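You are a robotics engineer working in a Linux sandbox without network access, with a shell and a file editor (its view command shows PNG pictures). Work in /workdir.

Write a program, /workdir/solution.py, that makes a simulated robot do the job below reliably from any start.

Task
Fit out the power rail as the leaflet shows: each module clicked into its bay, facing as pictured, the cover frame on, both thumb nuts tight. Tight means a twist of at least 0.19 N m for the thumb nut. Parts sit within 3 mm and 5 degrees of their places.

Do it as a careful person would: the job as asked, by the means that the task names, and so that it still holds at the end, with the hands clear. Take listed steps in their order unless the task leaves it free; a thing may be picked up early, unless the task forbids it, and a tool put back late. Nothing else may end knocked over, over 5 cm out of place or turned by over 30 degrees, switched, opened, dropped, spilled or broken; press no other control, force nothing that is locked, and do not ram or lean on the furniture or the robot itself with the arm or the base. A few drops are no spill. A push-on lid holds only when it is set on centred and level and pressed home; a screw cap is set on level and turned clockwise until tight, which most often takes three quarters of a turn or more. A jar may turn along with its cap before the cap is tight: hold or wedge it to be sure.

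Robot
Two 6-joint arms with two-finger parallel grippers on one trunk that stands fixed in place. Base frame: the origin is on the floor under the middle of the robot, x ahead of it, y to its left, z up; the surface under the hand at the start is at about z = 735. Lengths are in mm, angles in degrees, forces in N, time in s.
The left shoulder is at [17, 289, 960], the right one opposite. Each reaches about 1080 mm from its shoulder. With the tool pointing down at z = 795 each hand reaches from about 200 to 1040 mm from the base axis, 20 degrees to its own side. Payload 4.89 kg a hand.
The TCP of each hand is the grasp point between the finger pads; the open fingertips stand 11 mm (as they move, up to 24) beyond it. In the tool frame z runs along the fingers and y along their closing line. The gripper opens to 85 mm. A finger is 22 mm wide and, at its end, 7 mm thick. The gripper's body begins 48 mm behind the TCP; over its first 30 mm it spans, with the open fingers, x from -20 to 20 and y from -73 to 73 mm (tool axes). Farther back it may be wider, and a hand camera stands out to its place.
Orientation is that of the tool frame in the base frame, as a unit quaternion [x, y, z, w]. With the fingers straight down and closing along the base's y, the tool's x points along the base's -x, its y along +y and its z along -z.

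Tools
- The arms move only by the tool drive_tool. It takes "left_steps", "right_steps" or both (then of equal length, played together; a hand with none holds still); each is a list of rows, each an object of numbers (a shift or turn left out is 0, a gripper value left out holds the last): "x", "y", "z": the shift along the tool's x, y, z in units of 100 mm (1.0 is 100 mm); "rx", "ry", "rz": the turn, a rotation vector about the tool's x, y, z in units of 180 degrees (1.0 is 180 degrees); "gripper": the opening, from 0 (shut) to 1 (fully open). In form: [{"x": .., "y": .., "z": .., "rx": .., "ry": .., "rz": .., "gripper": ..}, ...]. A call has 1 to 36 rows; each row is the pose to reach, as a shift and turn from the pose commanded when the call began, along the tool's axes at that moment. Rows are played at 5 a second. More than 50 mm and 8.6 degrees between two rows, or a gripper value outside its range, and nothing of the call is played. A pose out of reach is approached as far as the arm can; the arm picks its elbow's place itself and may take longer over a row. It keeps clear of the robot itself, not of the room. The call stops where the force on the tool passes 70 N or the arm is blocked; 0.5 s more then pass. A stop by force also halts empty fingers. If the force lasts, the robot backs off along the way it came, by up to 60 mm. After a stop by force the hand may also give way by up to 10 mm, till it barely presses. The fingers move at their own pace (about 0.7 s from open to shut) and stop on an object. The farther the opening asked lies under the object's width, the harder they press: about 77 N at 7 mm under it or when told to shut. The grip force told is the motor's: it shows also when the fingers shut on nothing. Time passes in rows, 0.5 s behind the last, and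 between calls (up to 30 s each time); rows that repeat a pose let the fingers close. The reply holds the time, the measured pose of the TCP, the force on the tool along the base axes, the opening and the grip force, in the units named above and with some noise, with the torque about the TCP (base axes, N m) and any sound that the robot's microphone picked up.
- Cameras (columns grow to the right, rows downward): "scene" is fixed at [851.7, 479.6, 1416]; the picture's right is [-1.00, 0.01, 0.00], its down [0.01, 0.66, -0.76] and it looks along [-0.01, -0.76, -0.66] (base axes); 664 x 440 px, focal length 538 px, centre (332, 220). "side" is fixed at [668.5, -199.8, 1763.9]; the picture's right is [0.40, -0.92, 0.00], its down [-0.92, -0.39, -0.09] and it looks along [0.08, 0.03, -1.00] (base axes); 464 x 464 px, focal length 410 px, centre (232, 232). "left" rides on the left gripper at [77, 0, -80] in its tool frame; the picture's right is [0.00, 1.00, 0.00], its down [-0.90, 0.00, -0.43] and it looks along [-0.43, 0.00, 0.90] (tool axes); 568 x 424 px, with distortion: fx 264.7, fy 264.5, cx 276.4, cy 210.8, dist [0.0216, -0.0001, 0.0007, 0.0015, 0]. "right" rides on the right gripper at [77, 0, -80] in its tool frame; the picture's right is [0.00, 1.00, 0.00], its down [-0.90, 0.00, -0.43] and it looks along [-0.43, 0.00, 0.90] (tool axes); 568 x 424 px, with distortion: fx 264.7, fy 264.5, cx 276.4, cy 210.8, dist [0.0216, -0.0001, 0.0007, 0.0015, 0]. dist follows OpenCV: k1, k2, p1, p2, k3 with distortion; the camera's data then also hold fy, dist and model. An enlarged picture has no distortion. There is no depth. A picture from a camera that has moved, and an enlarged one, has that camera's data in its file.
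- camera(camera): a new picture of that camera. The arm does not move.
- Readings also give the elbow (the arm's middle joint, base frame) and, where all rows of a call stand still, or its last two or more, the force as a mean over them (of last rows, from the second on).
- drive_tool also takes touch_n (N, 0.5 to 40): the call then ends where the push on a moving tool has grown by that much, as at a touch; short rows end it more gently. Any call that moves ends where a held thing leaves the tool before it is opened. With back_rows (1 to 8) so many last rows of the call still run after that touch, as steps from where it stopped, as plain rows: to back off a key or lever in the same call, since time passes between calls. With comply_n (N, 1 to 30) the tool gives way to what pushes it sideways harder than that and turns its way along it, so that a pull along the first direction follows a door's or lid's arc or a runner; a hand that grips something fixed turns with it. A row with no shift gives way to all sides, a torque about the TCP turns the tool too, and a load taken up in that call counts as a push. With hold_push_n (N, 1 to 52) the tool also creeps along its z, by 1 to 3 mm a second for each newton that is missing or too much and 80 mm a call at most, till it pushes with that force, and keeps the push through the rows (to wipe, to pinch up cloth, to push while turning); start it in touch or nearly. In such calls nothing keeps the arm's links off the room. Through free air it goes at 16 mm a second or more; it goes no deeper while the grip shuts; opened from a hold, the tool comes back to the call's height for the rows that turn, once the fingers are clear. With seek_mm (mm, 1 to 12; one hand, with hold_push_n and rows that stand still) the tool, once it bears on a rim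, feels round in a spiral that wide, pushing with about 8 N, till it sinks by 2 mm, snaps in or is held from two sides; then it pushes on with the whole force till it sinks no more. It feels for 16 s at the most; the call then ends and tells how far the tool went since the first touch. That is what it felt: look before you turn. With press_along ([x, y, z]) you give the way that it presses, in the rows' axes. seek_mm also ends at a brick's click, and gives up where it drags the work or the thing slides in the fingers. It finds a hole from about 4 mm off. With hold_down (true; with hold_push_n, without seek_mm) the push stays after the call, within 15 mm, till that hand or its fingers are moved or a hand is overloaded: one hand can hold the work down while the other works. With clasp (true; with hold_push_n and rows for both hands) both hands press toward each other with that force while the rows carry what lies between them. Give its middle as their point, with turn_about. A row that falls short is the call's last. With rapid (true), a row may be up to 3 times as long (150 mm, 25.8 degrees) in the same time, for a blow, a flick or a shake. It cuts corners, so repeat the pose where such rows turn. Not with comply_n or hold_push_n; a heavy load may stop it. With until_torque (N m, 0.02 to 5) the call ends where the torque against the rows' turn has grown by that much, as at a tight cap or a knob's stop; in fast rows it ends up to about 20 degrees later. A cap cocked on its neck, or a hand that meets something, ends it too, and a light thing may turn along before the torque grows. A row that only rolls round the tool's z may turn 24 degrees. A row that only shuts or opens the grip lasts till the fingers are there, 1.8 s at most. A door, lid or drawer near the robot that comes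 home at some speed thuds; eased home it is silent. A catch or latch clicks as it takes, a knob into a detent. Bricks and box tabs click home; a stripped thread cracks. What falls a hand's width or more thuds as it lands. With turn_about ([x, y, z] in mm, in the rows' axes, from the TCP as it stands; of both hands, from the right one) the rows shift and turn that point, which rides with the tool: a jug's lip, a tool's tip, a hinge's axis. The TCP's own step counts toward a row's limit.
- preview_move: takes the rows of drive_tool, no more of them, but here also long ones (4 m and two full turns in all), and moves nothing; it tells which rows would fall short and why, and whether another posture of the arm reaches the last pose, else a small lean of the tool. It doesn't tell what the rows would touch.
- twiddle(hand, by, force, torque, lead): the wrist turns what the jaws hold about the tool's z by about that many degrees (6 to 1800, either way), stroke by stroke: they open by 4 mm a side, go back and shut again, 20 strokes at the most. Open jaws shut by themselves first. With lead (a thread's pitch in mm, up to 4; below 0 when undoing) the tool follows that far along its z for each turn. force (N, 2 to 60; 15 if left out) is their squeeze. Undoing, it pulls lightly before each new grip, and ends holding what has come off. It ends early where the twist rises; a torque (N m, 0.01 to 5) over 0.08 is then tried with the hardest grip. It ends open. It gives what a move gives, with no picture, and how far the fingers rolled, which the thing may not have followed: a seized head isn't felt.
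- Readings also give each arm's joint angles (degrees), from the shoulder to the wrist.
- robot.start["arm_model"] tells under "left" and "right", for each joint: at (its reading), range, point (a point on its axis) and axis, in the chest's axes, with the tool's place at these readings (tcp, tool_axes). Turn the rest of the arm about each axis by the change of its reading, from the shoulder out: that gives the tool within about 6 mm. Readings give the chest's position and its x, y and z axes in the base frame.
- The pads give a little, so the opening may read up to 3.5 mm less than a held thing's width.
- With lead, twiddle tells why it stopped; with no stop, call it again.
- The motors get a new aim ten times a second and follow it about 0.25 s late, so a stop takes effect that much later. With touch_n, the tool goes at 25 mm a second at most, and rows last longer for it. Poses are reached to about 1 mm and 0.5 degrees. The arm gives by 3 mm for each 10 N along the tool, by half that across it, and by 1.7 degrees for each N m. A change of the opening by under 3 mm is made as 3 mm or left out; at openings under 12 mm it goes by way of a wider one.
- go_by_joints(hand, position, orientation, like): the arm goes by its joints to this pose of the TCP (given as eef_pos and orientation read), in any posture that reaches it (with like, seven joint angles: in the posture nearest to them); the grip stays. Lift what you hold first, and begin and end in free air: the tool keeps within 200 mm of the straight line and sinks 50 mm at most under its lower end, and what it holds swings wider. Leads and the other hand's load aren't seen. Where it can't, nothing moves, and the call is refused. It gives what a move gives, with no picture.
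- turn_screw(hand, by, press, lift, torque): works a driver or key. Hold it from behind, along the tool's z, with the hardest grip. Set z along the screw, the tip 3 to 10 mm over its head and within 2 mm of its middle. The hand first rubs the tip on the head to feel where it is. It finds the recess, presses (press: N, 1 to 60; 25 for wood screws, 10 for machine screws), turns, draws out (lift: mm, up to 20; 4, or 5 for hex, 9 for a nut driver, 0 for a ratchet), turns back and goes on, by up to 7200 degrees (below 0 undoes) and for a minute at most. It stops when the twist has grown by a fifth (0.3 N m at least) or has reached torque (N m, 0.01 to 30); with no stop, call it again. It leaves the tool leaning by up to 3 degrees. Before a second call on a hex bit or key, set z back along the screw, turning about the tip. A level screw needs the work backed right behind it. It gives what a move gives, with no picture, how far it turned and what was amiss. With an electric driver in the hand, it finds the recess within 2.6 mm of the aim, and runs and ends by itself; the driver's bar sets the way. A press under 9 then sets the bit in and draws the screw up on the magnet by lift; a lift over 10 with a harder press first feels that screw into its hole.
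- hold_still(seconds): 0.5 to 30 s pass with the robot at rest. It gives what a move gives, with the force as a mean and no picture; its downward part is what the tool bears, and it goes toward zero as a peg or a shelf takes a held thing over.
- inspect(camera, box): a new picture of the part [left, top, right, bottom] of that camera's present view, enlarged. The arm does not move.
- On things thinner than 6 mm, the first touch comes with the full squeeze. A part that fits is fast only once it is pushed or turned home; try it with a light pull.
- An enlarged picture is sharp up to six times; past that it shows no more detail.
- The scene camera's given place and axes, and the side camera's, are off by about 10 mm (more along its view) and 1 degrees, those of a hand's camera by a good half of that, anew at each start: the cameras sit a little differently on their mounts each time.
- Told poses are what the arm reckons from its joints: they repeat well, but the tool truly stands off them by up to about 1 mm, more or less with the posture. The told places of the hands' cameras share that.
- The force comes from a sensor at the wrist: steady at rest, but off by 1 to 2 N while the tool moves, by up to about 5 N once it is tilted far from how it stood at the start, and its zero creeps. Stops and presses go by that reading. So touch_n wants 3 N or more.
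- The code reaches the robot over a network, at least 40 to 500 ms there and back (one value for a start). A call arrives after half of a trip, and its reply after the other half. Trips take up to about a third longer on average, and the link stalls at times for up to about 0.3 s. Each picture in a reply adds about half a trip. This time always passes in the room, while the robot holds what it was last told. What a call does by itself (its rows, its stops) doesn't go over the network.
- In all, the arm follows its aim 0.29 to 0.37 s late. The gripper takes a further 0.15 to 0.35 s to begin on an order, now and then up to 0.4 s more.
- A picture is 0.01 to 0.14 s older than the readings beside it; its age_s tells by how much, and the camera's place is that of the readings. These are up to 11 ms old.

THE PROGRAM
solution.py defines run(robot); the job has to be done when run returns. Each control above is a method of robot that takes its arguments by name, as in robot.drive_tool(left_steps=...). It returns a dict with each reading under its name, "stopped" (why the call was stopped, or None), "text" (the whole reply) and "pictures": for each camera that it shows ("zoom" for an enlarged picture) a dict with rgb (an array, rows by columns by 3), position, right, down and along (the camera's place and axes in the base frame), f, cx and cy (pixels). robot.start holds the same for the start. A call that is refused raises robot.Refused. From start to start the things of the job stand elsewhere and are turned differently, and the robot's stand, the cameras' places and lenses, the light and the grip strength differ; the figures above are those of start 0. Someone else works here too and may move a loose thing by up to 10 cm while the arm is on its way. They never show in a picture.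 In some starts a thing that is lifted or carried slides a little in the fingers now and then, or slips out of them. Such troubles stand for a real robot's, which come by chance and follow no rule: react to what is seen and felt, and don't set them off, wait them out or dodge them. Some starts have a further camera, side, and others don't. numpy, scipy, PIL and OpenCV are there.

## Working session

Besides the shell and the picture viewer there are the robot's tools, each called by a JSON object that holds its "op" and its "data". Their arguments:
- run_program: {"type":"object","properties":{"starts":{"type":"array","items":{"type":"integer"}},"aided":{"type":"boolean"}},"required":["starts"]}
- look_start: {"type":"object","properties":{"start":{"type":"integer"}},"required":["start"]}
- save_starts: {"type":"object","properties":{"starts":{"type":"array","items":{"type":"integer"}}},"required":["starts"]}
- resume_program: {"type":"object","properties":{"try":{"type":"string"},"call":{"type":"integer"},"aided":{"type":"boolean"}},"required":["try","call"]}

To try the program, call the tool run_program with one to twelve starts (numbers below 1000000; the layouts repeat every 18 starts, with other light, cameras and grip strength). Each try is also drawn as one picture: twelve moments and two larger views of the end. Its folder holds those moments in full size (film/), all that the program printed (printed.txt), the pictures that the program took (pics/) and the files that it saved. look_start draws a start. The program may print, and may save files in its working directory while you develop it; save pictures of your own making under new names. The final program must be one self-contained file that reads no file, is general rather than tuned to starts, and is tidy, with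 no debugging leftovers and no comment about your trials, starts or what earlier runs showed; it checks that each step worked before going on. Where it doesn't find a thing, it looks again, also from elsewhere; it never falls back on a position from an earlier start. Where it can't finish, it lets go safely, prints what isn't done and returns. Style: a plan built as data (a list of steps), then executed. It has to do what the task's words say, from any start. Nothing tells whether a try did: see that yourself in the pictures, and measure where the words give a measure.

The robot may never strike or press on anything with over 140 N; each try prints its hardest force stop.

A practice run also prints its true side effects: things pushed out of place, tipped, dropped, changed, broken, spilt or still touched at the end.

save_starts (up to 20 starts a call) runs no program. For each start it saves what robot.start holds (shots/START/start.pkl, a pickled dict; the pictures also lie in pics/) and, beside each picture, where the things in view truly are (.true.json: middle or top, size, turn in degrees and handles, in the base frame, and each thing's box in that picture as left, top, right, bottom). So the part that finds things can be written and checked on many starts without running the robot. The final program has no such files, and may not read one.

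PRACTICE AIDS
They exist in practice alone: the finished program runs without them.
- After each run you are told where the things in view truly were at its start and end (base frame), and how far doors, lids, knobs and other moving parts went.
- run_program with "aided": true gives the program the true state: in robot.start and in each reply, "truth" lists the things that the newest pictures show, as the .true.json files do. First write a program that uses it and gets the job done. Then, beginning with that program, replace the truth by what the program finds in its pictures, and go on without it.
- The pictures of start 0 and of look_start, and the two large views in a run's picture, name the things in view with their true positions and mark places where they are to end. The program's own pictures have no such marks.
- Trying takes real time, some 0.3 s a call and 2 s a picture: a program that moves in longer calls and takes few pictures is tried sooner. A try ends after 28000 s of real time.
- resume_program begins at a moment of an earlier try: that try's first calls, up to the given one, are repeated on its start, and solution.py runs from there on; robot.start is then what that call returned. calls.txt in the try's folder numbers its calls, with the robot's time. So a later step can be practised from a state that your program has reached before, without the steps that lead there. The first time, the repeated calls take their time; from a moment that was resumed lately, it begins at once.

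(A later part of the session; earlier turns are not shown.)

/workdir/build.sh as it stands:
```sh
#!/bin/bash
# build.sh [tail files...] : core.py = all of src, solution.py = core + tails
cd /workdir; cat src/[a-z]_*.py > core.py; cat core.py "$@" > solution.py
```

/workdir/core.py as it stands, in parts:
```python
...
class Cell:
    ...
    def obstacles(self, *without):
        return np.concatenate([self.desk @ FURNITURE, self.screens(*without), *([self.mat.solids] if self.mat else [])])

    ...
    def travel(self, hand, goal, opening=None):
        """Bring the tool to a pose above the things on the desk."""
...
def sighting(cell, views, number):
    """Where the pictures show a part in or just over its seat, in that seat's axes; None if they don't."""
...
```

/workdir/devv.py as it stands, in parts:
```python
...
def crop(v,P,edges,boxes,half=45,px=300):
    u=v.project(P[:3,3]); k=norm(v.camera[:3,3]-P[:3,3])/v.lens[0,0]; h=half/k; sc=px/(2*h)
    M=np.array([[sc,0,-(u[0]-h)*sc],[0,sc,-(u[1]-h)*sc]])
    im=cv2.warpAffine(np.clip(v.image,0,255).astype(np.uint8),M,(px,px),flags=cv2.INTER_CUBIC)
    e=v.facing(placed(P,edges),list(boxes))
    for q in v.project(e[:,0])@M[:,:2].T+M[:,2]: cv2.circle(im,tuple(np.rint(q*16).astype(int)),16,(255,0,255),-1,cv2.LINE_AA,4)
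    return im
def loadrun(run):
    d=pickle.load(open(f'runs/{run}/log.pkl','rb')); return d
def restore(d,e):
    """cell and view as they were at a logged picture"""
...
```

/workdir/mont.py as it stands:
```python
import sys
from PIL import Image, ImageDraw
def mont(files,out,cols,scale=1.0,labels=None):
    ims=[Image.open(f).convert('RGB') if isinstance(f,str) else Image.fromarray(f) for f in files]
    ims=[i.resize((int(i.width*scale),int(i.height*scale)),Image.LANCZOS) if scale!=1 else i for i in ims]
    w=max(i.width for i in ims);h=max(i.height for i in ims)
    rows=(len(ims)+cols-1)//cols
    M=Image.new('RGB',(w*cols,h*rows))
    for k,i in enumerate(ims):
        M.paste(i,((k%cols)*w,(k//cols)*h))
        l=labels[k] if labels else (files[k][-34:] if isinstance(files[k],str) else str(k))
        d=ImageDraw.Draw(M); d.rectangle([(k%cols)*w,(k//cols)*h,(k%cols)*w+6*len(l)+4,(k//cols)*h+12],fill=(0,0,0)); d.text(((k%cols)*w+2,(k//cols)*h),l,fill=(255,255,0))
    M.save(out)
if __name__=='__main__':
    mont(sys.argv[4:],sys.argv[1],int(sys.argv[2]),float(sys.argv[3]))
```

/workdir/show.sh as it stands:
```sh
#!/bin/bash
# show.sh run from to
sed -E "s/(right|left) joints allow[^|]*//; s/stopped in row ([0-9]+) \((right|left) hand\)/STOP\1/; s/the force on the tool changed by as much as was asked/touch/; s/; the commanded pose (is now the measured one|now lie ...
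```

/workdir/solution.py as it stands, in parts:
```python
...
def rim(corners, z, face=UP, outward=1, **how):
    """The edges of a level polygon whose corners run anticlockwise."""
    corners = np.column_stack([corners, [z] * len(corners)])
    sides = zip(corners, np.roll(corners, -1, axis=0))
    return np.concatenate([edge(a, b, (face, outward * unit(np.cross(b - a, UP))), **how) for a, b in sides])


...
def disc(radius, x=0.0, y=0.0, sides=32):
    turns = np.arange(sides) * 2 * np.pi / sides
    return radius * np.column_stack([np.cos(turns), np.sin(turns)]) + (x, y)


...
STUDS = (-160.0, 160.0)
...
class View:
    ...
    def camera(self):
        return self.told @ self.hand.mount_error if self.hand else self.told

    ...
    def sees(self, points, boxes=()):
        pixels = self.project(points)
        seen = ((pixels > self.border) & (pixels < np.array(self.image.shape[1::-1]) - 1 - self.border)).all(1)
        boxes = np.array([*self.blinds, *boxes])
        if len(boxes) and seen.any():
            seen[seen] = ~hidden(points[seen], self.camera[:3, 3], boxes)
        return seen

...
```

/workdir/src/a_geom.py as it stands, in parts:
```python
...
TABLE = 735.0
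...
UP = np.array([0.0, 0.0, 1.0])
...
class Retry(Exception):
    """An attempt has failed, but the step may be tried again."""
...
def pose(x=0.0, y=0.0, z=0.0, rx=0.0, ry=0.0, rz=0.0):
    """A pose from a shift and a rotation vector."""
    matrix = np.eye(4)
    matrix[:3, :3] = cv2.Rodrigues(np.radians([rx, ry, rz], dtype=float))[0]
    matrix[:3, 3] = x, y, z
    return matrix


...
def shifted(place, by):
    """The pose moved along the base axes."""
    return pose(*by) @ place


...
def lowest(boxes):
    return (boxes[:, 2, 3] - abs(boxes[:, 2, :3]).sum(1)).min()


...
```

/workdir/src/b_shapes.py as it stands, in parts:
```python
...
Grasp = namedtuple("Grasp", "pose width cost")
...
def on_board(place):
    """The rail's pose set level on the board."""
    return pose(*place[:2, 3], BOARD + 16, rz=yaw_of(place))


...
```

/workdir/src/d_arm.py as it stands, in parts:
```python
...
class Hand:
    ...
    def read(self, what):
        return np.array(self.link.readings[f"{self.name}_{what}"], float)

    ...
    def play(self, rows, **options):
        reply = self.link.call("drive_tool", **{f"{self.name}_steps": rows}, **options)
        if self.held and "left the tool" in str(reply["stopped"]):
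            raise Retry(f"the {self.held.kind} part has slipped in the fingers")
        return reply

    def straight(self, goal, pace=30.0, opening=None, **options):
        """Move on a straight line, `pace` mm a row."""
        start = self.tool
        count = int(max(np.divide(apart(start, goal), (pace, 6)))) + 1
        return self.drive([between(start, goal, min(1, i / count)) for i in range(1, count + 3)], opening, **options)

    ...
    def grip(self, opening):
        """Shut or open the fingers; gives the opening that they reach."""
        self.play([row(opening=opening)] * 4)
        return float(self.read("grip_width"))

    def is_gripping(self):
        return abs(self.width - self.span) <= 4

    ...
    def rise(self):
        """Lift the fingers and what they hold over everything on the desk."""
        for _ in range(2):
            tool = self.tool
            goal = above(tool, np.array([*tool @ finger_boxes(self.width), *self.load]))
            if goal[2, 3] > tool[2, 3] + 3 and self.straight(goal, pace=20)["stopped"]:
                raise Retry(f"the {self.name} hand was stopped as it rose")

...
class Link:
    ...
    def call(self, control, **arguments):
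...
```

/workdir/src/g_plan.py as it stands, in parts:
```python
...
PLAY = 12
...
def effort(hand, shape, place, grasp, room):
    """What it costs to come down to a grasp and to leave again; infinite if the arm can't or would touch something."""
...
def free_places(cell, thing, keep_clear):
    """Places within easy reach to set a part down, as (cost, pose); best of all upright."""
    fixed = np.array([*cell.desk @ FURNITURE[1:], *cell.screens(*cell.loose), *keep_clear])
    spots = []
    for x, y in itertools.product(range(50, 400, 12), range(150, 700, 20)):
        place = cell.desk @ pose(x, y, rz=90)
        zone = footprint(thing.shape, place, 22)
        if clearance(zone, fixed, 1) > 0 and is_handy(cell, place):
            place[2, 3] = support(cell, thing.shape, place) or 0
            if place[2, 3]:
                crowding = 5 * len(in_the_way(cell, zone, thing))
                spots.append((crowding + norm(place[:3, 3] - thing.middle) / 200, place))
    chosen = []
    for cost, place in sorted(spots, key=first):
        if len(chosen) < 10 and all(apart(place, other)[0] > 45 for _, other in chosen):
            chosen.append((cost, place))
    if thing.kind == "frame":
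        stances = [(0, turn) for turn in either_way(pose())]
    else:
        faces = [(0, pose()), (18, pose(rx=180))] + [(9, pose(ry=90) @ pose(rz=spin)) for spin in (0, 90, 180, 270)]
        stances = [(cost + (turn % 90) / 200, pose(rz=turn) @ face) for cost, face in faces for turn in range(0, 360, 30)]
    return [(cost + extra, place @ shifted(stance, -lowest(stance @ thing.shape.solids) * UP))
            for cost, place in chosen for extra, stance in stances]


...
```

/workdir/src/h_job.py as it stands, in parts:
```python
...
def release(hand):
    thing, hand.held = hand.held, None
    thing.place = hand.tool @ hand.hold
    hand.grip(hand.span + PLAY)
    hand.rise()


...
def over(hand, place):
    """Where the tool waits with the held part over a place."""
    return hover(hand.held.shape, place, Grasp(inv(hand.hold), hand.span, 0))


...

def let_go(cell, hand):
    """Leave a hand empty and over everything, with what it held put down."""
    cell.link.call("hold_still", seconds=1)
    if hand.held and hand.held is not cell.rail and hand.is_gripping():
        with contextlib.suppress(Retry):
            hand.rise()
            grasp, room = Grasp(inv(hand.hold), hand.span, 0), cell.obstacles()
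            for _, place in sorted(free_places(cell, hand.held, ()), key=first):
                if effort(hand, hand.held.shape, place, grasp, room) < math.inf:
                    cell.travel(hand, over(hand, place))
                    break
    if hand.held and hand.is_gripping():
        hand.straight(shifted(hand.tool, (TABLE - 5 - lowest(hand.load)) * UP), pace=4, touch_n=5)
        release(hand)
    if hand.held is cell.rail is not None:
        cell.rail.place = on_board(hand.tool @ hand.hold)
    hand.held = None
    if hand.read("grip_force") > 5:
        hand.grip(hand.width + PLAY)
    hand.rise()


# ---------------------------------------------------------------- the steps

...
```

```bash
cd /workdir && python3 - <<'E'
def sub(p,a,b,n=1):
    s=open(p).read(); assert s.count(a)>=1,(p,a); open(p,'w').write(s.replace(a,b) if n==0 else s.replace(a,b,n))
sub('src/d_arm.py','''            raise Retry(f"the {self.held.kind} part has slipped''','''            self.link.call("hold_still", seconds=1)
            raise Retry(f"the {self.held.kind} part has slipped''')
h='src/h_job.py'; s=open(h).read(); i=s.index('def let_go'); j=s.index('# ---------------------------------------------------------------- the steps')
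s=s[:i]+'''def let_go(cell, hand):
    """Leave a hand empty and over everything, with what it held put down."""
    if hand.held in cell.loose and hand.is_gripping():
        with contextlib.suppress(Retry):
            hand.rise()
            grasp, room = Grasp(inv(hand.hold), hand.span, 0), cell.obstacles()
            for _, place in sorted(free_places(cell, hand.held, ()), key=first):
                if effort(hand, hand.held.shape, place, grasp, room) < math.inf:
                    cell.travel(hand, over(hand, place))
                    break
    if hand.held in cell.loose and not hand.is_gripping():
        hand.held = None
    if hand.held:
        hand.straight(shifted(hand.tool, (TABLE - 5 - lowest(hand.load)) * UP), pace=4, touch_n=5)
        release(hand)
    elif hand.read("grip_force") > 5:
        hand.grip(hand.width + PLAY)
    hand.rise()


'''+s[j:]
open(h,'w').write(s)
sub('src/g_plan.py','''        stances = [(cost + (turn % 90) / 200, pose(rz=turn) @ face) for cost, face in faces for turn in range(0, 360, 30)]''','''        stances = [(cost + (turn % 90) / 200, pose(rz=turn) @ face)
                   for cost, face in faces for turn in range(0, 360, 30)]''')
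E
./build.sh; cat > k33.py <<'E'
# module sightings on the logged 'standing' views of run 010
from devv import *
import re,sys
for run in sys.argv[1:]:
    d=loadrun(run); out=[]
    for l in open(f'runs/{run}/dev.txt'):
        m=re.match(r'\[(\d+) \d+s\] standing (\S+) sh \S+ (\w+)',l)
        if m:
            e=[e for e in d['log'] if e['n']==int(m.group(1))][-1]; c,v=restore(d,e); c.rail.place=on_board(c.rail.place)
            r=sighting(c,[v],len(c.fitted)); out.append(f"{m.group(3)} {m.group(2)}/{None if r is None else r[:3,3].round(1)}")
    print(run,*out)
E
python3 k33.py 010_start{0,4,5,8,15,16}; python3 k19.py 0 5 15
```

```text
010_start0 red -0.2/[-0.1  0.4 -0.1] white 0.3/[ 0.1 -0.1  0.1] white 0.1/[ 0.  -0.   0.4] blue 0.2/[0.6 0.  0.2] yellow -0.2/[-0.2  0.1  0.4] green -0.1/[ 0.3  0.2 -0.3] frame 6.2/[0.2 0.6 6.5]
010_start4 red 0.4/[ 0.3  0.4 -0.2] white 0.9/[ 0.8 -0.1  0.4] white -0.1/[0.  0.3 0.2] blue -0.3/[-0.4  0.2 -0.1] yellow -0.1/[-0.2  0.2  0.2] green 0.1/[-0.1 -0.2 -0.4] frame 9.0/None
010_start5 red -0.2/[ 0.  -0.2 -0.4] white 0.5/[-0.1 -0.3  0.6] white 0.6/[-0.  -0.1  0.9] blue -0.0/[ 0.5 -0.3 -0. ] yellow 0.7/[-0.3 -0.   0.9] green -0.6/[ 0.4  0.1 -0.4] frame 0.0/[0.7 0.3 0.5]
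010_start8 red 0.3/[ 0.  -0.1 -0.2] white 0.5/[-0.2  0.1  0.7] white -0.0/[ 0.  -0.1  0.5] blue -0.2/[-0.6 -0.   0.1] yellow 0.0/[-0.3  0.2  0.5] green 0.3/[-0.7 -0.2  0.4] frame -0.2/[ 0.2 -0.3  0.1]
010_start15 red 0.1/[ 0.  -0.4  0.1] white 0.7/[0.1 0.2 1.1] white 0.9/[ 0.3 -0.2  1. ] blue -0.4/[-0.4  0.1  0.3] yellow -0.2/[-0.3 -0.4  0.8] green -0.6/[-0.6 -0.   0.4] frame 2.3/[ 0.1 -0.5  3. ]
010_start16 red -0.5/[-0.2  0.1 -0.2] white 0.9/[ 0.5 -0.2  0.8] white 0.5/[-0.2  0.2  0.7] blue -0.2/[ 0.5 -0.1  0.2] yellow -0.0/[-0.6  0.7  0.5] green -0.1/[-0.8  0.7  0.5] frame 2.8/[ 0.  -0.3  3.1]
0 14s (whi r0.5/0/0) rail [-40. -15.] 12 r0.9/0/0 w58 red r0.7/0/0 whi r0.7/0/0 (whi r3.7/7/7) whi r0.7/0/0 (blu r1.1/10/7) blu r0.7/0/0 (yel l2.4/0/0) yel r0.7/0/0 gre r0.7/0/0 (fra r7.2/15/15) fra r0.5/0/0 nut r0.2/0/0 (nut r5.2/30/30) nut r0.2/0/0 back r0.9/0/0 0
5 9s (whi r0.6/0/0) (blu r0.6/0/0) (gre r0.5/0/0) rail [-85. -45.] 3 r1.7/15/15 w58 (red r3.0/23/22) red r0.7/0/0 whi r0.7/0/0 whi r1.5/0/0 blu r0.7/0/0 yel r0.7/0/0 gre r0.7/0/0 (fra r6.9/22/22) fra r0.5/0/0 nut r0.2/0/0 nut r0.2/0/0 back r1.7/15/15 0
15 6s rail [0. 0.] -6 l0.0/0/0 w58 red l0.7/0/0 whi l0.9/0/0 (whi l4.8/38/38) whi l0.7/0/0 blu l0.7/0/0 yel l1.3/12/0 gre l0.7/0/0 fra l0.5/0/0 nut l0.2/0/0 nut l0.2/0/0 back l0.0/0/0 0
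```

```bash
cd /workdir && ./build.sh dev_run.py
```

```text
(no output)
```

{"op": "run_program", "data": {"starts": [0,8,15,16], "aided": true}}

```text
start 0: the program ran to its end; ended at 1418 s after 619 calls; force stops 0; side effects: none; picture: runs/013_start0/film.png
truly, at the start (base frame, mm): power rail middle [923.0, -165.0, 772.0], turned -90.0 degrees; cover frame middle [1033.0, -165.0, 750.0], turned -90.0 degrees; red switch module middle [667.0, -238.0, 754.0], turned -70.0 degrees; white outlet module middle [811.0, -27.0, 762.0], turned -96.0 degrees; white outlet module middle [975.0, -420.0, 762.0], turned -81.0 degrees; blue charger module middle [734.0, -380.0, 759.0], turned -125.0 degrees; yellow network module middle [865.0, 81.0, 762.0], turned -1.0 degrees; green video module middle [750.0, 61.0, 762.0], turned 108.0 degrees; thumb nut middle [757.0, -159.0, 751.0], turned 2.0 degrees; thumb nut middle [814.0, -486.0, 743.0], turned -24.0 degrees; red porch middle [788.0, 162.0, 761.0], turned -90.0 degrees; mast middle [783.0, 233.0, 768.0], turned 0.0 degrees; green roof middle [866.0, 152.0, 748.0], turned -90.0 degrees; site sign middle [818.0, 295.0, 762.0], turned -90.0 degrees; white roof middle [856.0, 233.0, 748.0], turned -90.0 degrees; model tree middle [818.0, 365.0, 769.0], turned -90.0 degrees
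truly, at the end (base frame, mm): power rail middle [923.0, -166.0, 772.0], turned -90.0 degrees; cover frame middle [923.0, -166.0, 782.0], turned 90.0 degrees; red switch module middle [923.0, -46.0, 774.0], turned -90.0 degrees; white outlet module middle [923.0, -94.0, 774.0], turned -90.0 degrees; white outlet module middle [923.0, -142.0, 774.0], turned -90.0 degrees; blue charger module middle [923.0, -190.0, 774.0], turned -90.0 degrees; yellow network module middle [922.0, -238.0, 774.0], turned -90.0 degrees; green video module middle [922.0, -286.0, 774.0], turned -90.0 degrees; thumb nut middle [923.0, -6.0, 797.0], turned 176.0 degrees; thumb nut middle [922.0, -326.0, 797.0], turned 42.0 degrees
The power rail is fitted out.

start 8: the program ran to its end; ended at 2746 s after 1112 calls; force stops 0; side effects: none; picture: runs/013_start8/film.png
truly, at the start (base frame, mm): power rail middle [923.0, -165.0, 772.0], turned -90.0 degrees; cover frame middle [1040.0, -267.0, 750.0], turned -92.0 degrees; red switch module middle [813.0, -195.0, 762.0], turned -36.0 degrees; white outlet module middle [1015.0, 26.0, 762.0], turned 38.0 degrees; white outlet module middle [682.0, -227.0, 754.0], turned -119.0 degrees; blue charger module middle [988.0, -505.0, 754.0], turned 163.0 degrees; yellow network module middle [765.0, -43.0, 762.0], turned -177.0 degrees; green video module middle [878.0, -381.0, 762.0], turned -95.0 degrees; thumb nut middle [855.0, 66.0, 751.0], turned 131.0 degrees; thumb nut middle [709.0, -94.0, 743.0], turned -136.0 degrees; red porch middle [788.0, 162.0, 761.0], turned -90.0 degrees; mast middle [783.0, 233.0, 768.0], turned 0.0 degrees; beige work board middle [918.0, -165.0, 739.0], turned -90.0 degrees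; site sign middle [818.0, 295.0, 762.0], turned -90.0 degrees; green roof middle [866.0, 152.0, 748.0], turned -90.0 degrees; white roof middle [856.0, 233.0, 748.0], turned -90.0 degrees
truly, at the end (base frame, mm): power rail middle [878.0, -151.0, 772.0], turned -78.0 degrees; cover frame middle [878.0, -151.0, 789.0], turned 103.0 degrees; red switch module middle [852.0, -34.0, 774.0], turned -78.0 degrees; white outlet module middle [862.0, -81.0, 774.0], turned -78.0 degrees; white outlet module middle [873.0, -128.0, 774.0], turned -78.0 degrees; blue charger module middle [883.0, -175.0, 774.0], turned -78.0 degrees; yellow network module middle [893.0, -222.0, 774.0], turned -77.0 degrees; green video module middle [904.0, -268.0, 774.0], turned -78.0 degrees; thumb nut middle [843.0, 5.0, 798.0], turned 45.0 degrees; thumb nut middle [712.0, -104.0, 743.0], turned 41.0 degrees; beige work board middle [920.0, -165.0, 739.0], turned -90.0 degrees; red porch middle [788.0, 162.0, 761.0], turned -90.0 degrees; green roof middle [866.0, 152.0, 748.0], turned -90.0 degrees; mast middle [783.0, 233.0, 768.0], turned 0.0 degrees; white roof middle [856.0, 233.0, 748.0], turned -90.0 degrees; orange bridge storey middle [1003.0, 150.0, 753.0], turned 0.0 degrees
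put on the cover frame: the frame part isn't seen down in its place
put on the cover frame: no frame part is in sight
tighten the first thumb nut: the nut is tight but not down on the frame
tighten the second thumb nut: the nut part won't go into its place
tighten the second thumb nut: the nut part won't go into its place
tighten the second thumb nut: the nut part won't go into its place
tighten the second thumb nut: the nut part won't go into its place
tighten the second thumb nut: the nut part won't go into its place
tighten the second thumb nut: the nut part won't go into its place
tighten the second thumb nut: the nut part won't go into its place
tighten the second thumb nut: the nut part won't go into its place
Not done: tighten the second thumb nut; put the rail back; take the hands away

start 15: the program ran to its end; ended at 1080 s after 507 calls; force stops 0; side effects: none; picture: runs/013_start15/film.png
truly, at the start (base frame, mm): power rail middle [840.0, 465.0, 772.0], turned -45.0 degrees; cover frame middle [918.0, 543.0, 750.0], turned -45.0 degrees; red switch module middle [869.0, 260.0, 762.0], turned -71.0 degrees; white outlet module middle [626.0, 593.0, 762.0], turned -136.0 degrees; white outlet module middle [1067.0, 234.0, 754.0], turned 152.0 degrees; blue charger module middle [825.0, 134.0, 754.0], turned 173.0 degrees; yellow network module middle [653.0, 370.0, 758.0], turned -122.0 degrees; green video module middle [783.0, 396.0, 762.0], turned -151.0 degrees; thumb nut middle [693.0, 304.0, 743.0], turned -28.0 degrees; thumb nut middle [763.0, 219.0, 743.0], turned 125.0 degrees; red porch middle [513.0, 601.0, 761.0], turned -45.0 degrees; mast middle [460.0, 648.0, 768.0], turned 45.0 degrees; green roof middle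 [576.0, 649.0, 748.0], turned -45.0 degrees; white roof middle [511.0, 699.0, 748.0], turned -45.0 degrees; site sign middle [441.0, 716.0, 762.0], turned -45.0 degrees; model tree middle [391.0, 766.0, 769.0], turned -45.0 degrees
truly, at the end (base frame, mm): power rail middle [841.0, 467.0, 772.0], turned -51.0 degrees; cover frame middle [841.0, 468.0, 782.0], turned -51.0 degrees; red switch module middle [765.0, 560.0, 774.0], turned -51.0 degrees; white outlet module middle [795.0, 523.0, 774.0], turned -51.0 degrees; white outlet module middle [826.0, 486.0, 774.0], turned -51.0 degrees; blue charger module middle [856.0, 449.0, 774.0], turned -51.0 degrees; yellow network module middle [886.0, 411.0, 774.0], turned -51.0 degrees; green video module middle [917.0, 374.0, 774.0], turned -51.0 degrees; thumb nut middle [740.0, 591.0, 797.0], turned -164.0 degrees; thumb nut middle [942.0, 343.0, 797.0], turned 12.0 degrees; red porch middle [513.0, 601.0, 761.0], turned -45.0 degrees; mast middle [460.0, 648.0, 768.0], turned 45.0 degrees
The power rail is fitted out.

start 16: the program ran to its end; ended at 1450 s after 599 calls; force stops 0; side effects: none; picture: runs/013_start16/film.png
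truly, at the start (base frame, mm): power rail middle [923.0, -165.0, 772.0], turned -90.0 degrees; cover frame middle [1033.0, -165.0, 750.0], turned -90.0 degrees; red switch module middle [801.0, -104.0, 762.0], turned 69.0 degrees; white outlet module middle [850.0, 59.0, 762.0], turned 179.0 degrees; white outlet module middle [657.0, -199.0, 754.0], turned -169.0 degrees; blue charger module middle [999.0, -488.0, 754.0], turned 178.0 degrees; yellow network module middle [684.0, -46.0, 754.0], turned -98.0 degrees; green video module middle [996.0, 57.0, 762.0], turned -150.0 degrees; thumb nut middle [786.0, 46.0, 751.0], turned -22.0 degrees; thumb nut middle [734.0, -309.0, 747.0], turned 87.0 degrees; red porch middle [788.0, 162.0, 761.0], turned -90.0 degrees; mast middle [783.0, 233.0, 768.0], turned 0.0 degrees; site sign middle [818.0, 295.0, 762.0], turned -90.0 degrees
truly, at the end (base frame, mm): power rail middle [923.0, -165.0, 772.0], turned -90.0 degrees; cover frame middle [924.0, -164.0, 782.0], turned -90.0 degrees; red switch module middle [923.0, -45.0, 774.0], turned -90.0 degrees; white outlet module middle [923.0, -93.0, 774.0], turned -90.0 degrees; white outlet module middle [923.0, -141.0, 774.0], turned -90.0 degrees; blue charger module middle [923.0, -189.0, 774.0], turned -90.0 degrees; yellow network module middle [923.0, -237.0, 774.0], turned -90.0 degrees; green video module middle [924.0, -285.0, 774.0], turned -90.0 degrees; thumb nut middle [923.0, -5.0, 797.0], turned 13.0 degrees; thumb nut middle [924.0, -325.0, 797.0], turned 132.0 degrees
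tighten the second thumb nut: the nut part has slipped in the fingers
The power rail is fitted out.
```

```bash
cd /workdir; ./show.sh 013_start8 0 3000 220 | awk '/put on the cover/,/second thumb/' | cut -c1-215 | head -90
```

```text
[298 668s] ===== put on the cover frame
[304 686s] examine frame at [1040.5 -266.8 750. ] err [-0.5 0.2 0. ] yaw 88.0/-92.0 tilt 0.0/0
[306 692s] track frame at [1040.3 -266.6 750. ] err [-0.7 0.4 -0. ] yaw 88.0/-92.0 tilt 0.1/0 sh 0.97
[308 698s] r {'touch_n': 10} -> [1032.8, -106.5, 771.8] F [-0.3, -1.5, -1.6] M [0.23, -0.21, 0.14] w 45.1 
[312 706s] take frame right lean 30 cost 1.5 w 32.6/32.5 j [ 12. 87. 10. 127. 98. 12.]
[314 708s] check_hold frame at [1039.4 -266.5 822.5] err [-1.6 -0.5 0.5] yaw 87.6/-92.0 tilt 0.3/0 sh 0.97 w 32.6
[316 712s] check_hold frame at [ 700.2 -324.6 822.4] err [-1.8 0.4 0.4] yaw 90.4/-89.0 tilt 0.0/0 sh 0.96 w 32.6
[318 719s] r {'touch_n': 4} -> [686.5, -163.7, 763.9] F [-0.2, -1.4, -1.0] M [0.13, -0.25, 0.07] w 32.6 STOP23: touch | stopped in row 23 (right hand): the force on the tool changed by as much as was asked
[320 723s] release ok
[324 732s] examine frame at [ 699.7 -323.5 741.9] err [-0.3 -0.5 -0.1] yaw 90.1/-90.0 tilt 0.0/0
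[326 739s] track frame at [ 699.4 -322.7 741.9] err [-0.6 0.3 -0.1] yaw 90.1/-90.0 tilt 0.1/0 sh 0.94
[328 745s] r {'touch_n': 10} -> [699.1, -247.9, 756.3] F [-0.2, 0.3, -0.3] M [-0.05, -0.03, -0.01] w 70.1 
[332 752s] take frame right lean 1 cost 0 w 57.9/58 j [ 4. 41. 95. 136. 90. 94.]
[334 755s] check_hold frame at [ 699.5 -322.3 822.9] err [-0.5 0.7 1.9] yaw 90.2/-90.0 tilt 0.6/0 sh 0.94 w 57.9
[337 763s] check_hold frame at [ 874.7 -148.7 821.9] err [ 0.7 -0.7 1.9] yaw -77.8/102.0 tilt 0.4/1 sh 0.83 w 57.9
[337 763s] track rail at [ 874.9 -148.5 772. ] err [-0.1 1.5 0. ] yaw -77.9/-78.0 tilt 0.0/0 sh 0.97
[339 766s] r {'touch_n': 6} -> [890.4, -222.2, 827.7] F [-0.1, -0.4, -1.6] M [-0.02, -0.04, -0.01] w 57.9 
[343 773s] r {'touch_n': 4} -> [890.8, -221.5, 823.8] F [-0.5, 0, 1.0] M [-0.01, -0.06, -0.03] w 57.9 STOP5: touch | stopped in row 5 (right hand): the force on the tool changed by as much as was asked
[344 776s] r {'hold_push_n': 12, } -> [890.7, -221.4, 823.8] F [-0.8, 0.2, 12.1] M [0.31, -0.01, -0.04] w 57.9 
[345 778s] r {'hold_push_n': 4, } -> [890, -221.5, 823.8] F [-0.3, -0.3, 2.6] M [0.27, 0.02, -0.06] w 57.9 
[346 784s] r {'hold_push_n': 12, 'seek_mm': 2.5} -> [891.7, -222.8, 808.1] F [-0.4, -0.6, 0.6] M [0.11, -0.02, 0.0] w 57.9 STOP12: it sank and bears again, or is held from two sides | the right tool went since the f
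[347 787s] r {'hold_push_n': 4, } -> [891.7, -222.8, 808.1] F [-0.1, -0.3, 3.7] M [-0.07, 0.07, -0.01] w 57.9 
[349 791s] release ok
[351 795s] track rail at [ 875.8 -149. 772. ] err [0.8 1. 0. ] yaw -77.9/-78.0 tilt 0.0/0 sh 0.73
[351 795s] sighting [0.1 0.1 7.7] sh 0.62 frame at [ 875.9 -149.1 789.7] err [-0.1 0.9 0.7] yaw -77.0/102.0 tilt 0.1/2
[367 822s] sighting [ 0.3 -0.8 10.9] sh 0.60 frame at [ 874.6 -150.1 792.9] err [-1.4 -0.1 3.9] yaw -77.2/102.0 tilt 0.4/2
[384 873s] sighting [ 0.6 -0.6 10.2] sh 0.59 frame at [ 874.7 -150.3 792.2] err [-1.3 -0.3 3.2] yaw -77.2/102.0 tilt 0.5/2
[384 873s] survey 
 rail at [ 875.2 -149.6 772. ] err [0.2 0.4 0. ] yaw -77.7/-78.0 tilt 0.0/0
 nut at [708.1 -93.1 743. ] err [-0.9 0.9 -0. ] yaw 168.4/-136.0 tilt 0.0/0
 nut at [856. 66.4 750.9] err [-0. 0.4 -0.1] yaw 42.5/131.0 tilt 0.0/0
[400 926s] sighting [0.6 0.8 2.6] sh 0.60 frame at [ 875.9 -149.8 784.6] err [-0.1 0.2 -4.4] yaw -77.5/102.0 tilt 0.1/2
[400 926s] survey 
 rail at [ 874.9 -149.4 772. ] err [-0.1 0.6 0. ] yaw -77.9/-78.0 tilt 0.0/0
 nut at [708.6 -93.7 743. ] err [-0.4 0.3 -0. ] yaw -174.4/-136.0 tilt 0.0/0
 nut at [856. 66. 751.] err [0. 0. 0.] yaw 94.7/131.0 tilt 0.0/0
[400 926s] ===== tighten the first thumb nut
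[405 948s] examine nut at [855.7 66.3 751. ] err [-0.3 0.3 -0. ] yaw 46.4/131.0 tilt 0.0/0
[408 959s] track nut at [855.8 65.7 751. ] err [-0.2 -0.3 -0. ] yaw 46.1/131.0 tilt 0.0/0 sh 1.00
[410 966s] l {'touch_n': 10} -> [855.4, 66.2, 771.0] F [0.3, 1, 0.6] M [-0.16, 0.06, -0.01] w 37.8 
[414 973s] take nut left lean 0 cost 0 w 25.6/25 j [ 15. 66. 43. 108. 90. -59.]
[416 975s] check_hold nut at [855.5 66.1 823. ] err [0.5 0.1 0. ] yaw 46.1/131.0 tilt 0.3/0 sh 0.88 w 25.6
[418 977s] check_hold nut at [841.4 6.4 822.6] err [ 0.4 -0.6 -0.4] yaw 42.2/127.0 tilt 0.5/1 sh 0.77 w 25.6
[418 977s] track rail at [ 875.2 -151.3 772. ] err [ 0.2 -1.3 0. ] yaw -77.8/-78.0 tilt 0.0/0 sh 0.88
[420 981s] l {'touch_n': 6} -> [841.2, 5, 833.8] F [0.5, 0.9, 0.1] M [-0.14, 0.09, -0.01] w 25.6 
[424 987s] l {'touch_n': 4} -> [841.3, 5.2, 829.0] F [-0.1, 0.8, 1.2] M [-0.12, -0.02, -0.01] w 25.6 STOP5: touch | stopped in row 5 (left hand): the force on the tool changed by as much as was asked
[425 990s] l {'hold_push_n': 9, } -> [841.4, 5.1, 828.9] F [-1.7, 1.6, 7.7] M [-0.09, 0.01, 0.0] w 25.6 
[426 993s] l {'hold_push_n': 4, } -> [841.5, 5.1, 828.9] F [-0.7, 1, 4.6] M [-0.1, 0, 0.0] w 25.3 
[427 998s] l {'hold_push_n': 9, 'seek_mm': 2.5} -> [841.7, 7.1, 822.7] F [0, 0.5, 1.3] M [-0.17, -0.02, -0.01] w 25.3 STOP12: it sank and bears again, or is held from two sides | the left tool went since the first t
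[428 1000s] l {'hold_push_n': 4, } -> [841.7, 7.1, 822.7] F [-0.1, 0.8, 3.0] M [-0.13, 0.01, 0.0] w 25.3 
[430 1004s] release ok
[431 1004s] sighting [-0.1 0.3 4.1] sh 0.90 nut at [841.7 5.3 801.1] err [-0.3 -1.7 -1.9] yaw -77.8/126.0 tilt 0.0/0
[434 1015s] sighting [-0.8 0.4 6.9] sh 0.67 nut at [841.6 6. 803.9] err [-0.4 -1. 0.9] yaw -77.8/126.0 tilt 0.0/0
[436 1019s] r {'touch_n': 8} -> [841.3, 5.3, 820.7] F [-0.5, -0.3, 0.1] M [0.06, -0.05, -0.01] w 37.8 
[441 1033s] r {'until_torque': 0.1} -> [841.7, 7.3, 819.5] F [0.8, 5.1, -0.6] M [0.13, -0.04, 0.02] w 25.6 
[448 1052s] r {'until_torque': 0.1} -> [841.3, 6.3, 818.9] F [-0.6, -0.5, -0.1] M [0.11, -0.06, -0.01] w 25.6 
[455 1071s] r {'until_torque': 0.1} -> [841.6, 6.8, 819.3] F [-0.8, -0.6, -0.2] M [0.06, -0.12, -0.01] w 25.6 
[462 1090s] r {'until_torque': 0.1} -> [841.9, 7.1, 820.1] F [-1.5, 1.6, -0.2] M [0.16, -0.09, 0.01] w 25.6 
[469 1110s] r {'until_torque': 0.1} -> [841.6, 6.5, 820.2] F [-0.4, -0.5, -0.3] M [0.08, -0.04, -0.01] w 25.6 
[476 1130s] r {'until_torque': 0.1} -> [841.6, 6.7, 819.7] F [-0.5, -0.7, -0.4] M [0.1, -0.07, -0.04] w 25.6 
[483 1150s] r {'until_torque': 0.1} -> [841.5, 6.7, 820.6] F [0.4, -0.2, 0.0] M [0.06, -0.01, -0.11] w 25.0 STOP20: the torque grew by the amount asked | stopped in row 20 (right hand): the torque grew by the amount
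[513 1195s] tighten True M [ 0.15 -0.02 0.34]
[516 1198s] sighting [-0.3 0.3 3.6] sh 0.73 nut at [841.6 5.5 800.6] err [-0.4 -1.5 2.6] yaw -77.8/44.0 tilt 0.0/1
[532 1224s] sighting None sh 0.24 nut at [ 908.7 -306.2 797. ] err [ 199.7 -212.2 54. ] yaw -77.9/-136.0 tilt 0.0/0
[532 1224s] survey 
 rail at [ 875.2 -149.8 772. ] err [0.2 0.2 0. ] yaw -77.9/-78.0 tilt 0.0/0
 nut at [708.3 -93.6 743. ] err [-0.7 0.4 0. ] yaw -32.5/-136.0 tilt 0.0/0
[535 1242s] sighting [-0.2 -0.1 0.1] sh 0.83 nut at [841.7 6.9 797.1] err [-0.3 -0.1 -0.9] yaw -77.9/44.0 tilt 0.0/1
[537 1246s] r {'touch_n': 8} -> [841.1, 7.2, 820.1] F [-0.4, -0.8, -0.3] M [0.13, -0.04, -0.02] w 36.8 
[542 1254s] r {'until_torque': 0.1} -> [841.3, 7.1, 820.4] F [0, -0.1, -0.5] M [0.03, 0, -0.12] w 25.0 STOP3: the torque grew by the amount asked | stopped in row 3 (right hand): the torque grew by the amount asked
[550 1267s] tighten True M [0.08 0.07 0.27]
[553 1271s] sighting [-0.2 -0.2 0.6] sh 0.83 nut at [841.6 6.8 797.6] err [-0.4 -0.2 -0.4] yaw -77.9/44.0 tilt 0.0/1
[553 1271s] ===== tighten the second thumb nut
```

View /workdir/runs/013_start8/film.png

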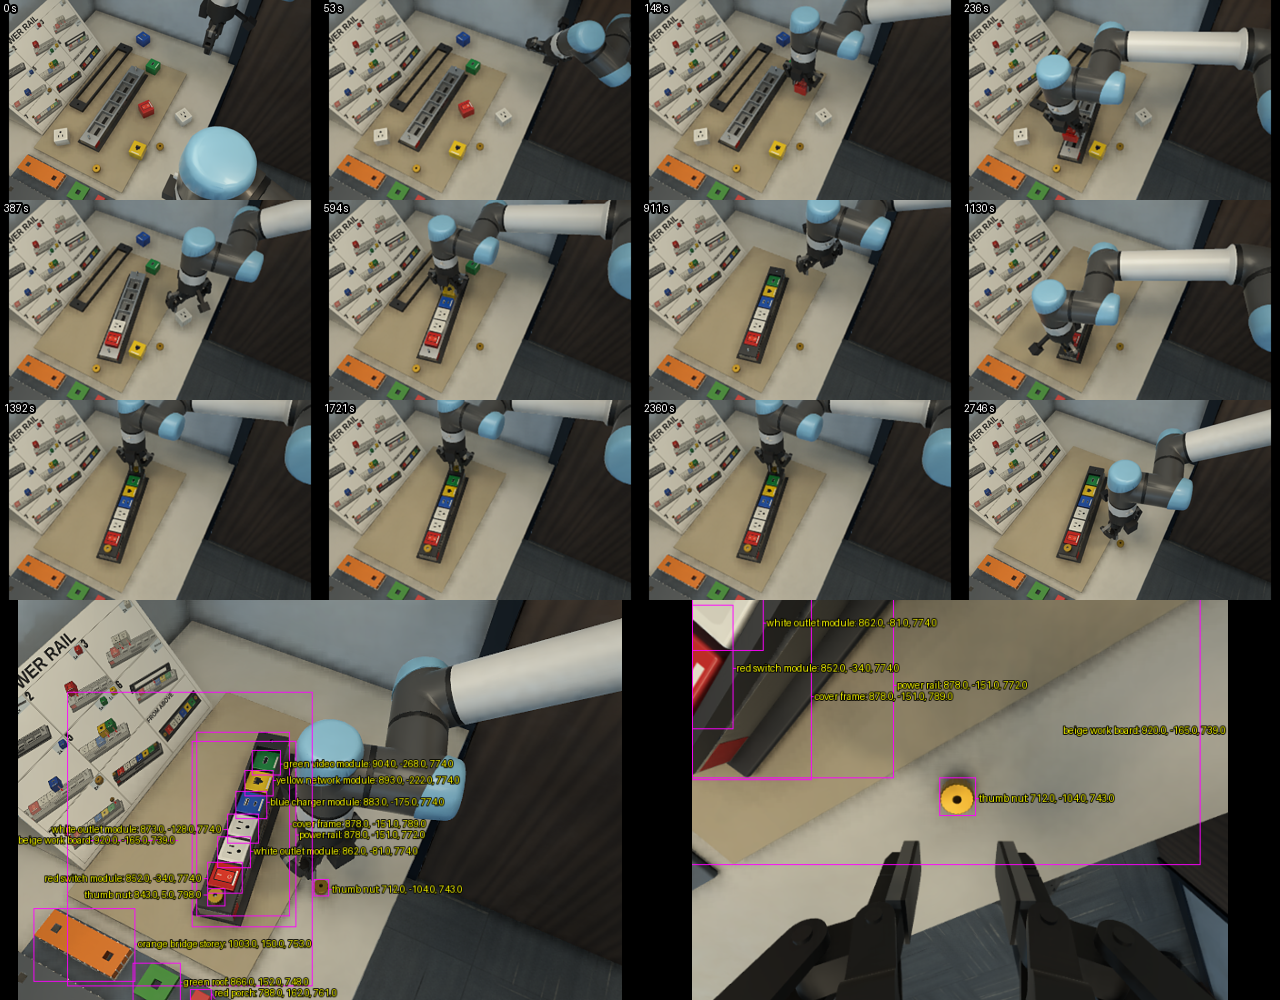

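```bash
cd /workdir && ls -l --time-style=full-iso runs/013_start*/log.pkl runs/013_start*/solution.py | cut -c30-; cat > k34.py <<'E'
from devv import *
ims=[]
for run in ('013_start8','013_start0'):
    d=loadrun(run); best=[]
    for e in d['log']:
        if e['state']['rail'] is None or not e['state']['hands'][e['hand']]['cal'] or len(e['state']['fitted'])>5: continue
        c,v=restore(d,e)
        for x in STUDS:
            P=c.rail.place@pose(x,0,29); s=v.camera[:3,3]-P[:3,3]
            if v.sees(P[None,:3,3],[*v.hand.load]).all(): best.append((v.lens[0,0]/norm(s)*norm(s[:2])/norm(s),e,x))
    for sc,e,x in sorted(best,key=first)[-4:]:
        c,v=restore(d,e); P=c.rail.place@pose(x,0,29)
        ims.append(crop(v,P,np.concatenate([rim(disc(3,sides=6),z,outward=0) for z in(-13,1,13)]),[],25,380))
mont(ims,'v/a.png',4)
E
python3 k34.py
```

```text
6678 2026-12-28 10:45:05.046355935 +0000 runs/013_start0/log.pkl
8900 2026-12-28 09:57:58.209560805 +0000 runs/013_start0/solution.py
0709 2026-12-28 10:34:48.622329936 +0000 runs/013_start15/log.pkl
8900 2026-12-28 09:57:58.558854955 +0000 runs/013_start15/solution.py
1341 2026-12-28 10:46:04.926358461 +0000 runs/013_start16/log.pkl
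8900 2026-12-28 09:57:58.709958903 +0000 runs/013_start16/solution.py
0285 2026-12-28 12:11:12.542573892 +0000 runs/013_start8/log.pkl
8900 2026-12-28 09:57:58.397474400 +0000 runs/013_start8/solution.py
```

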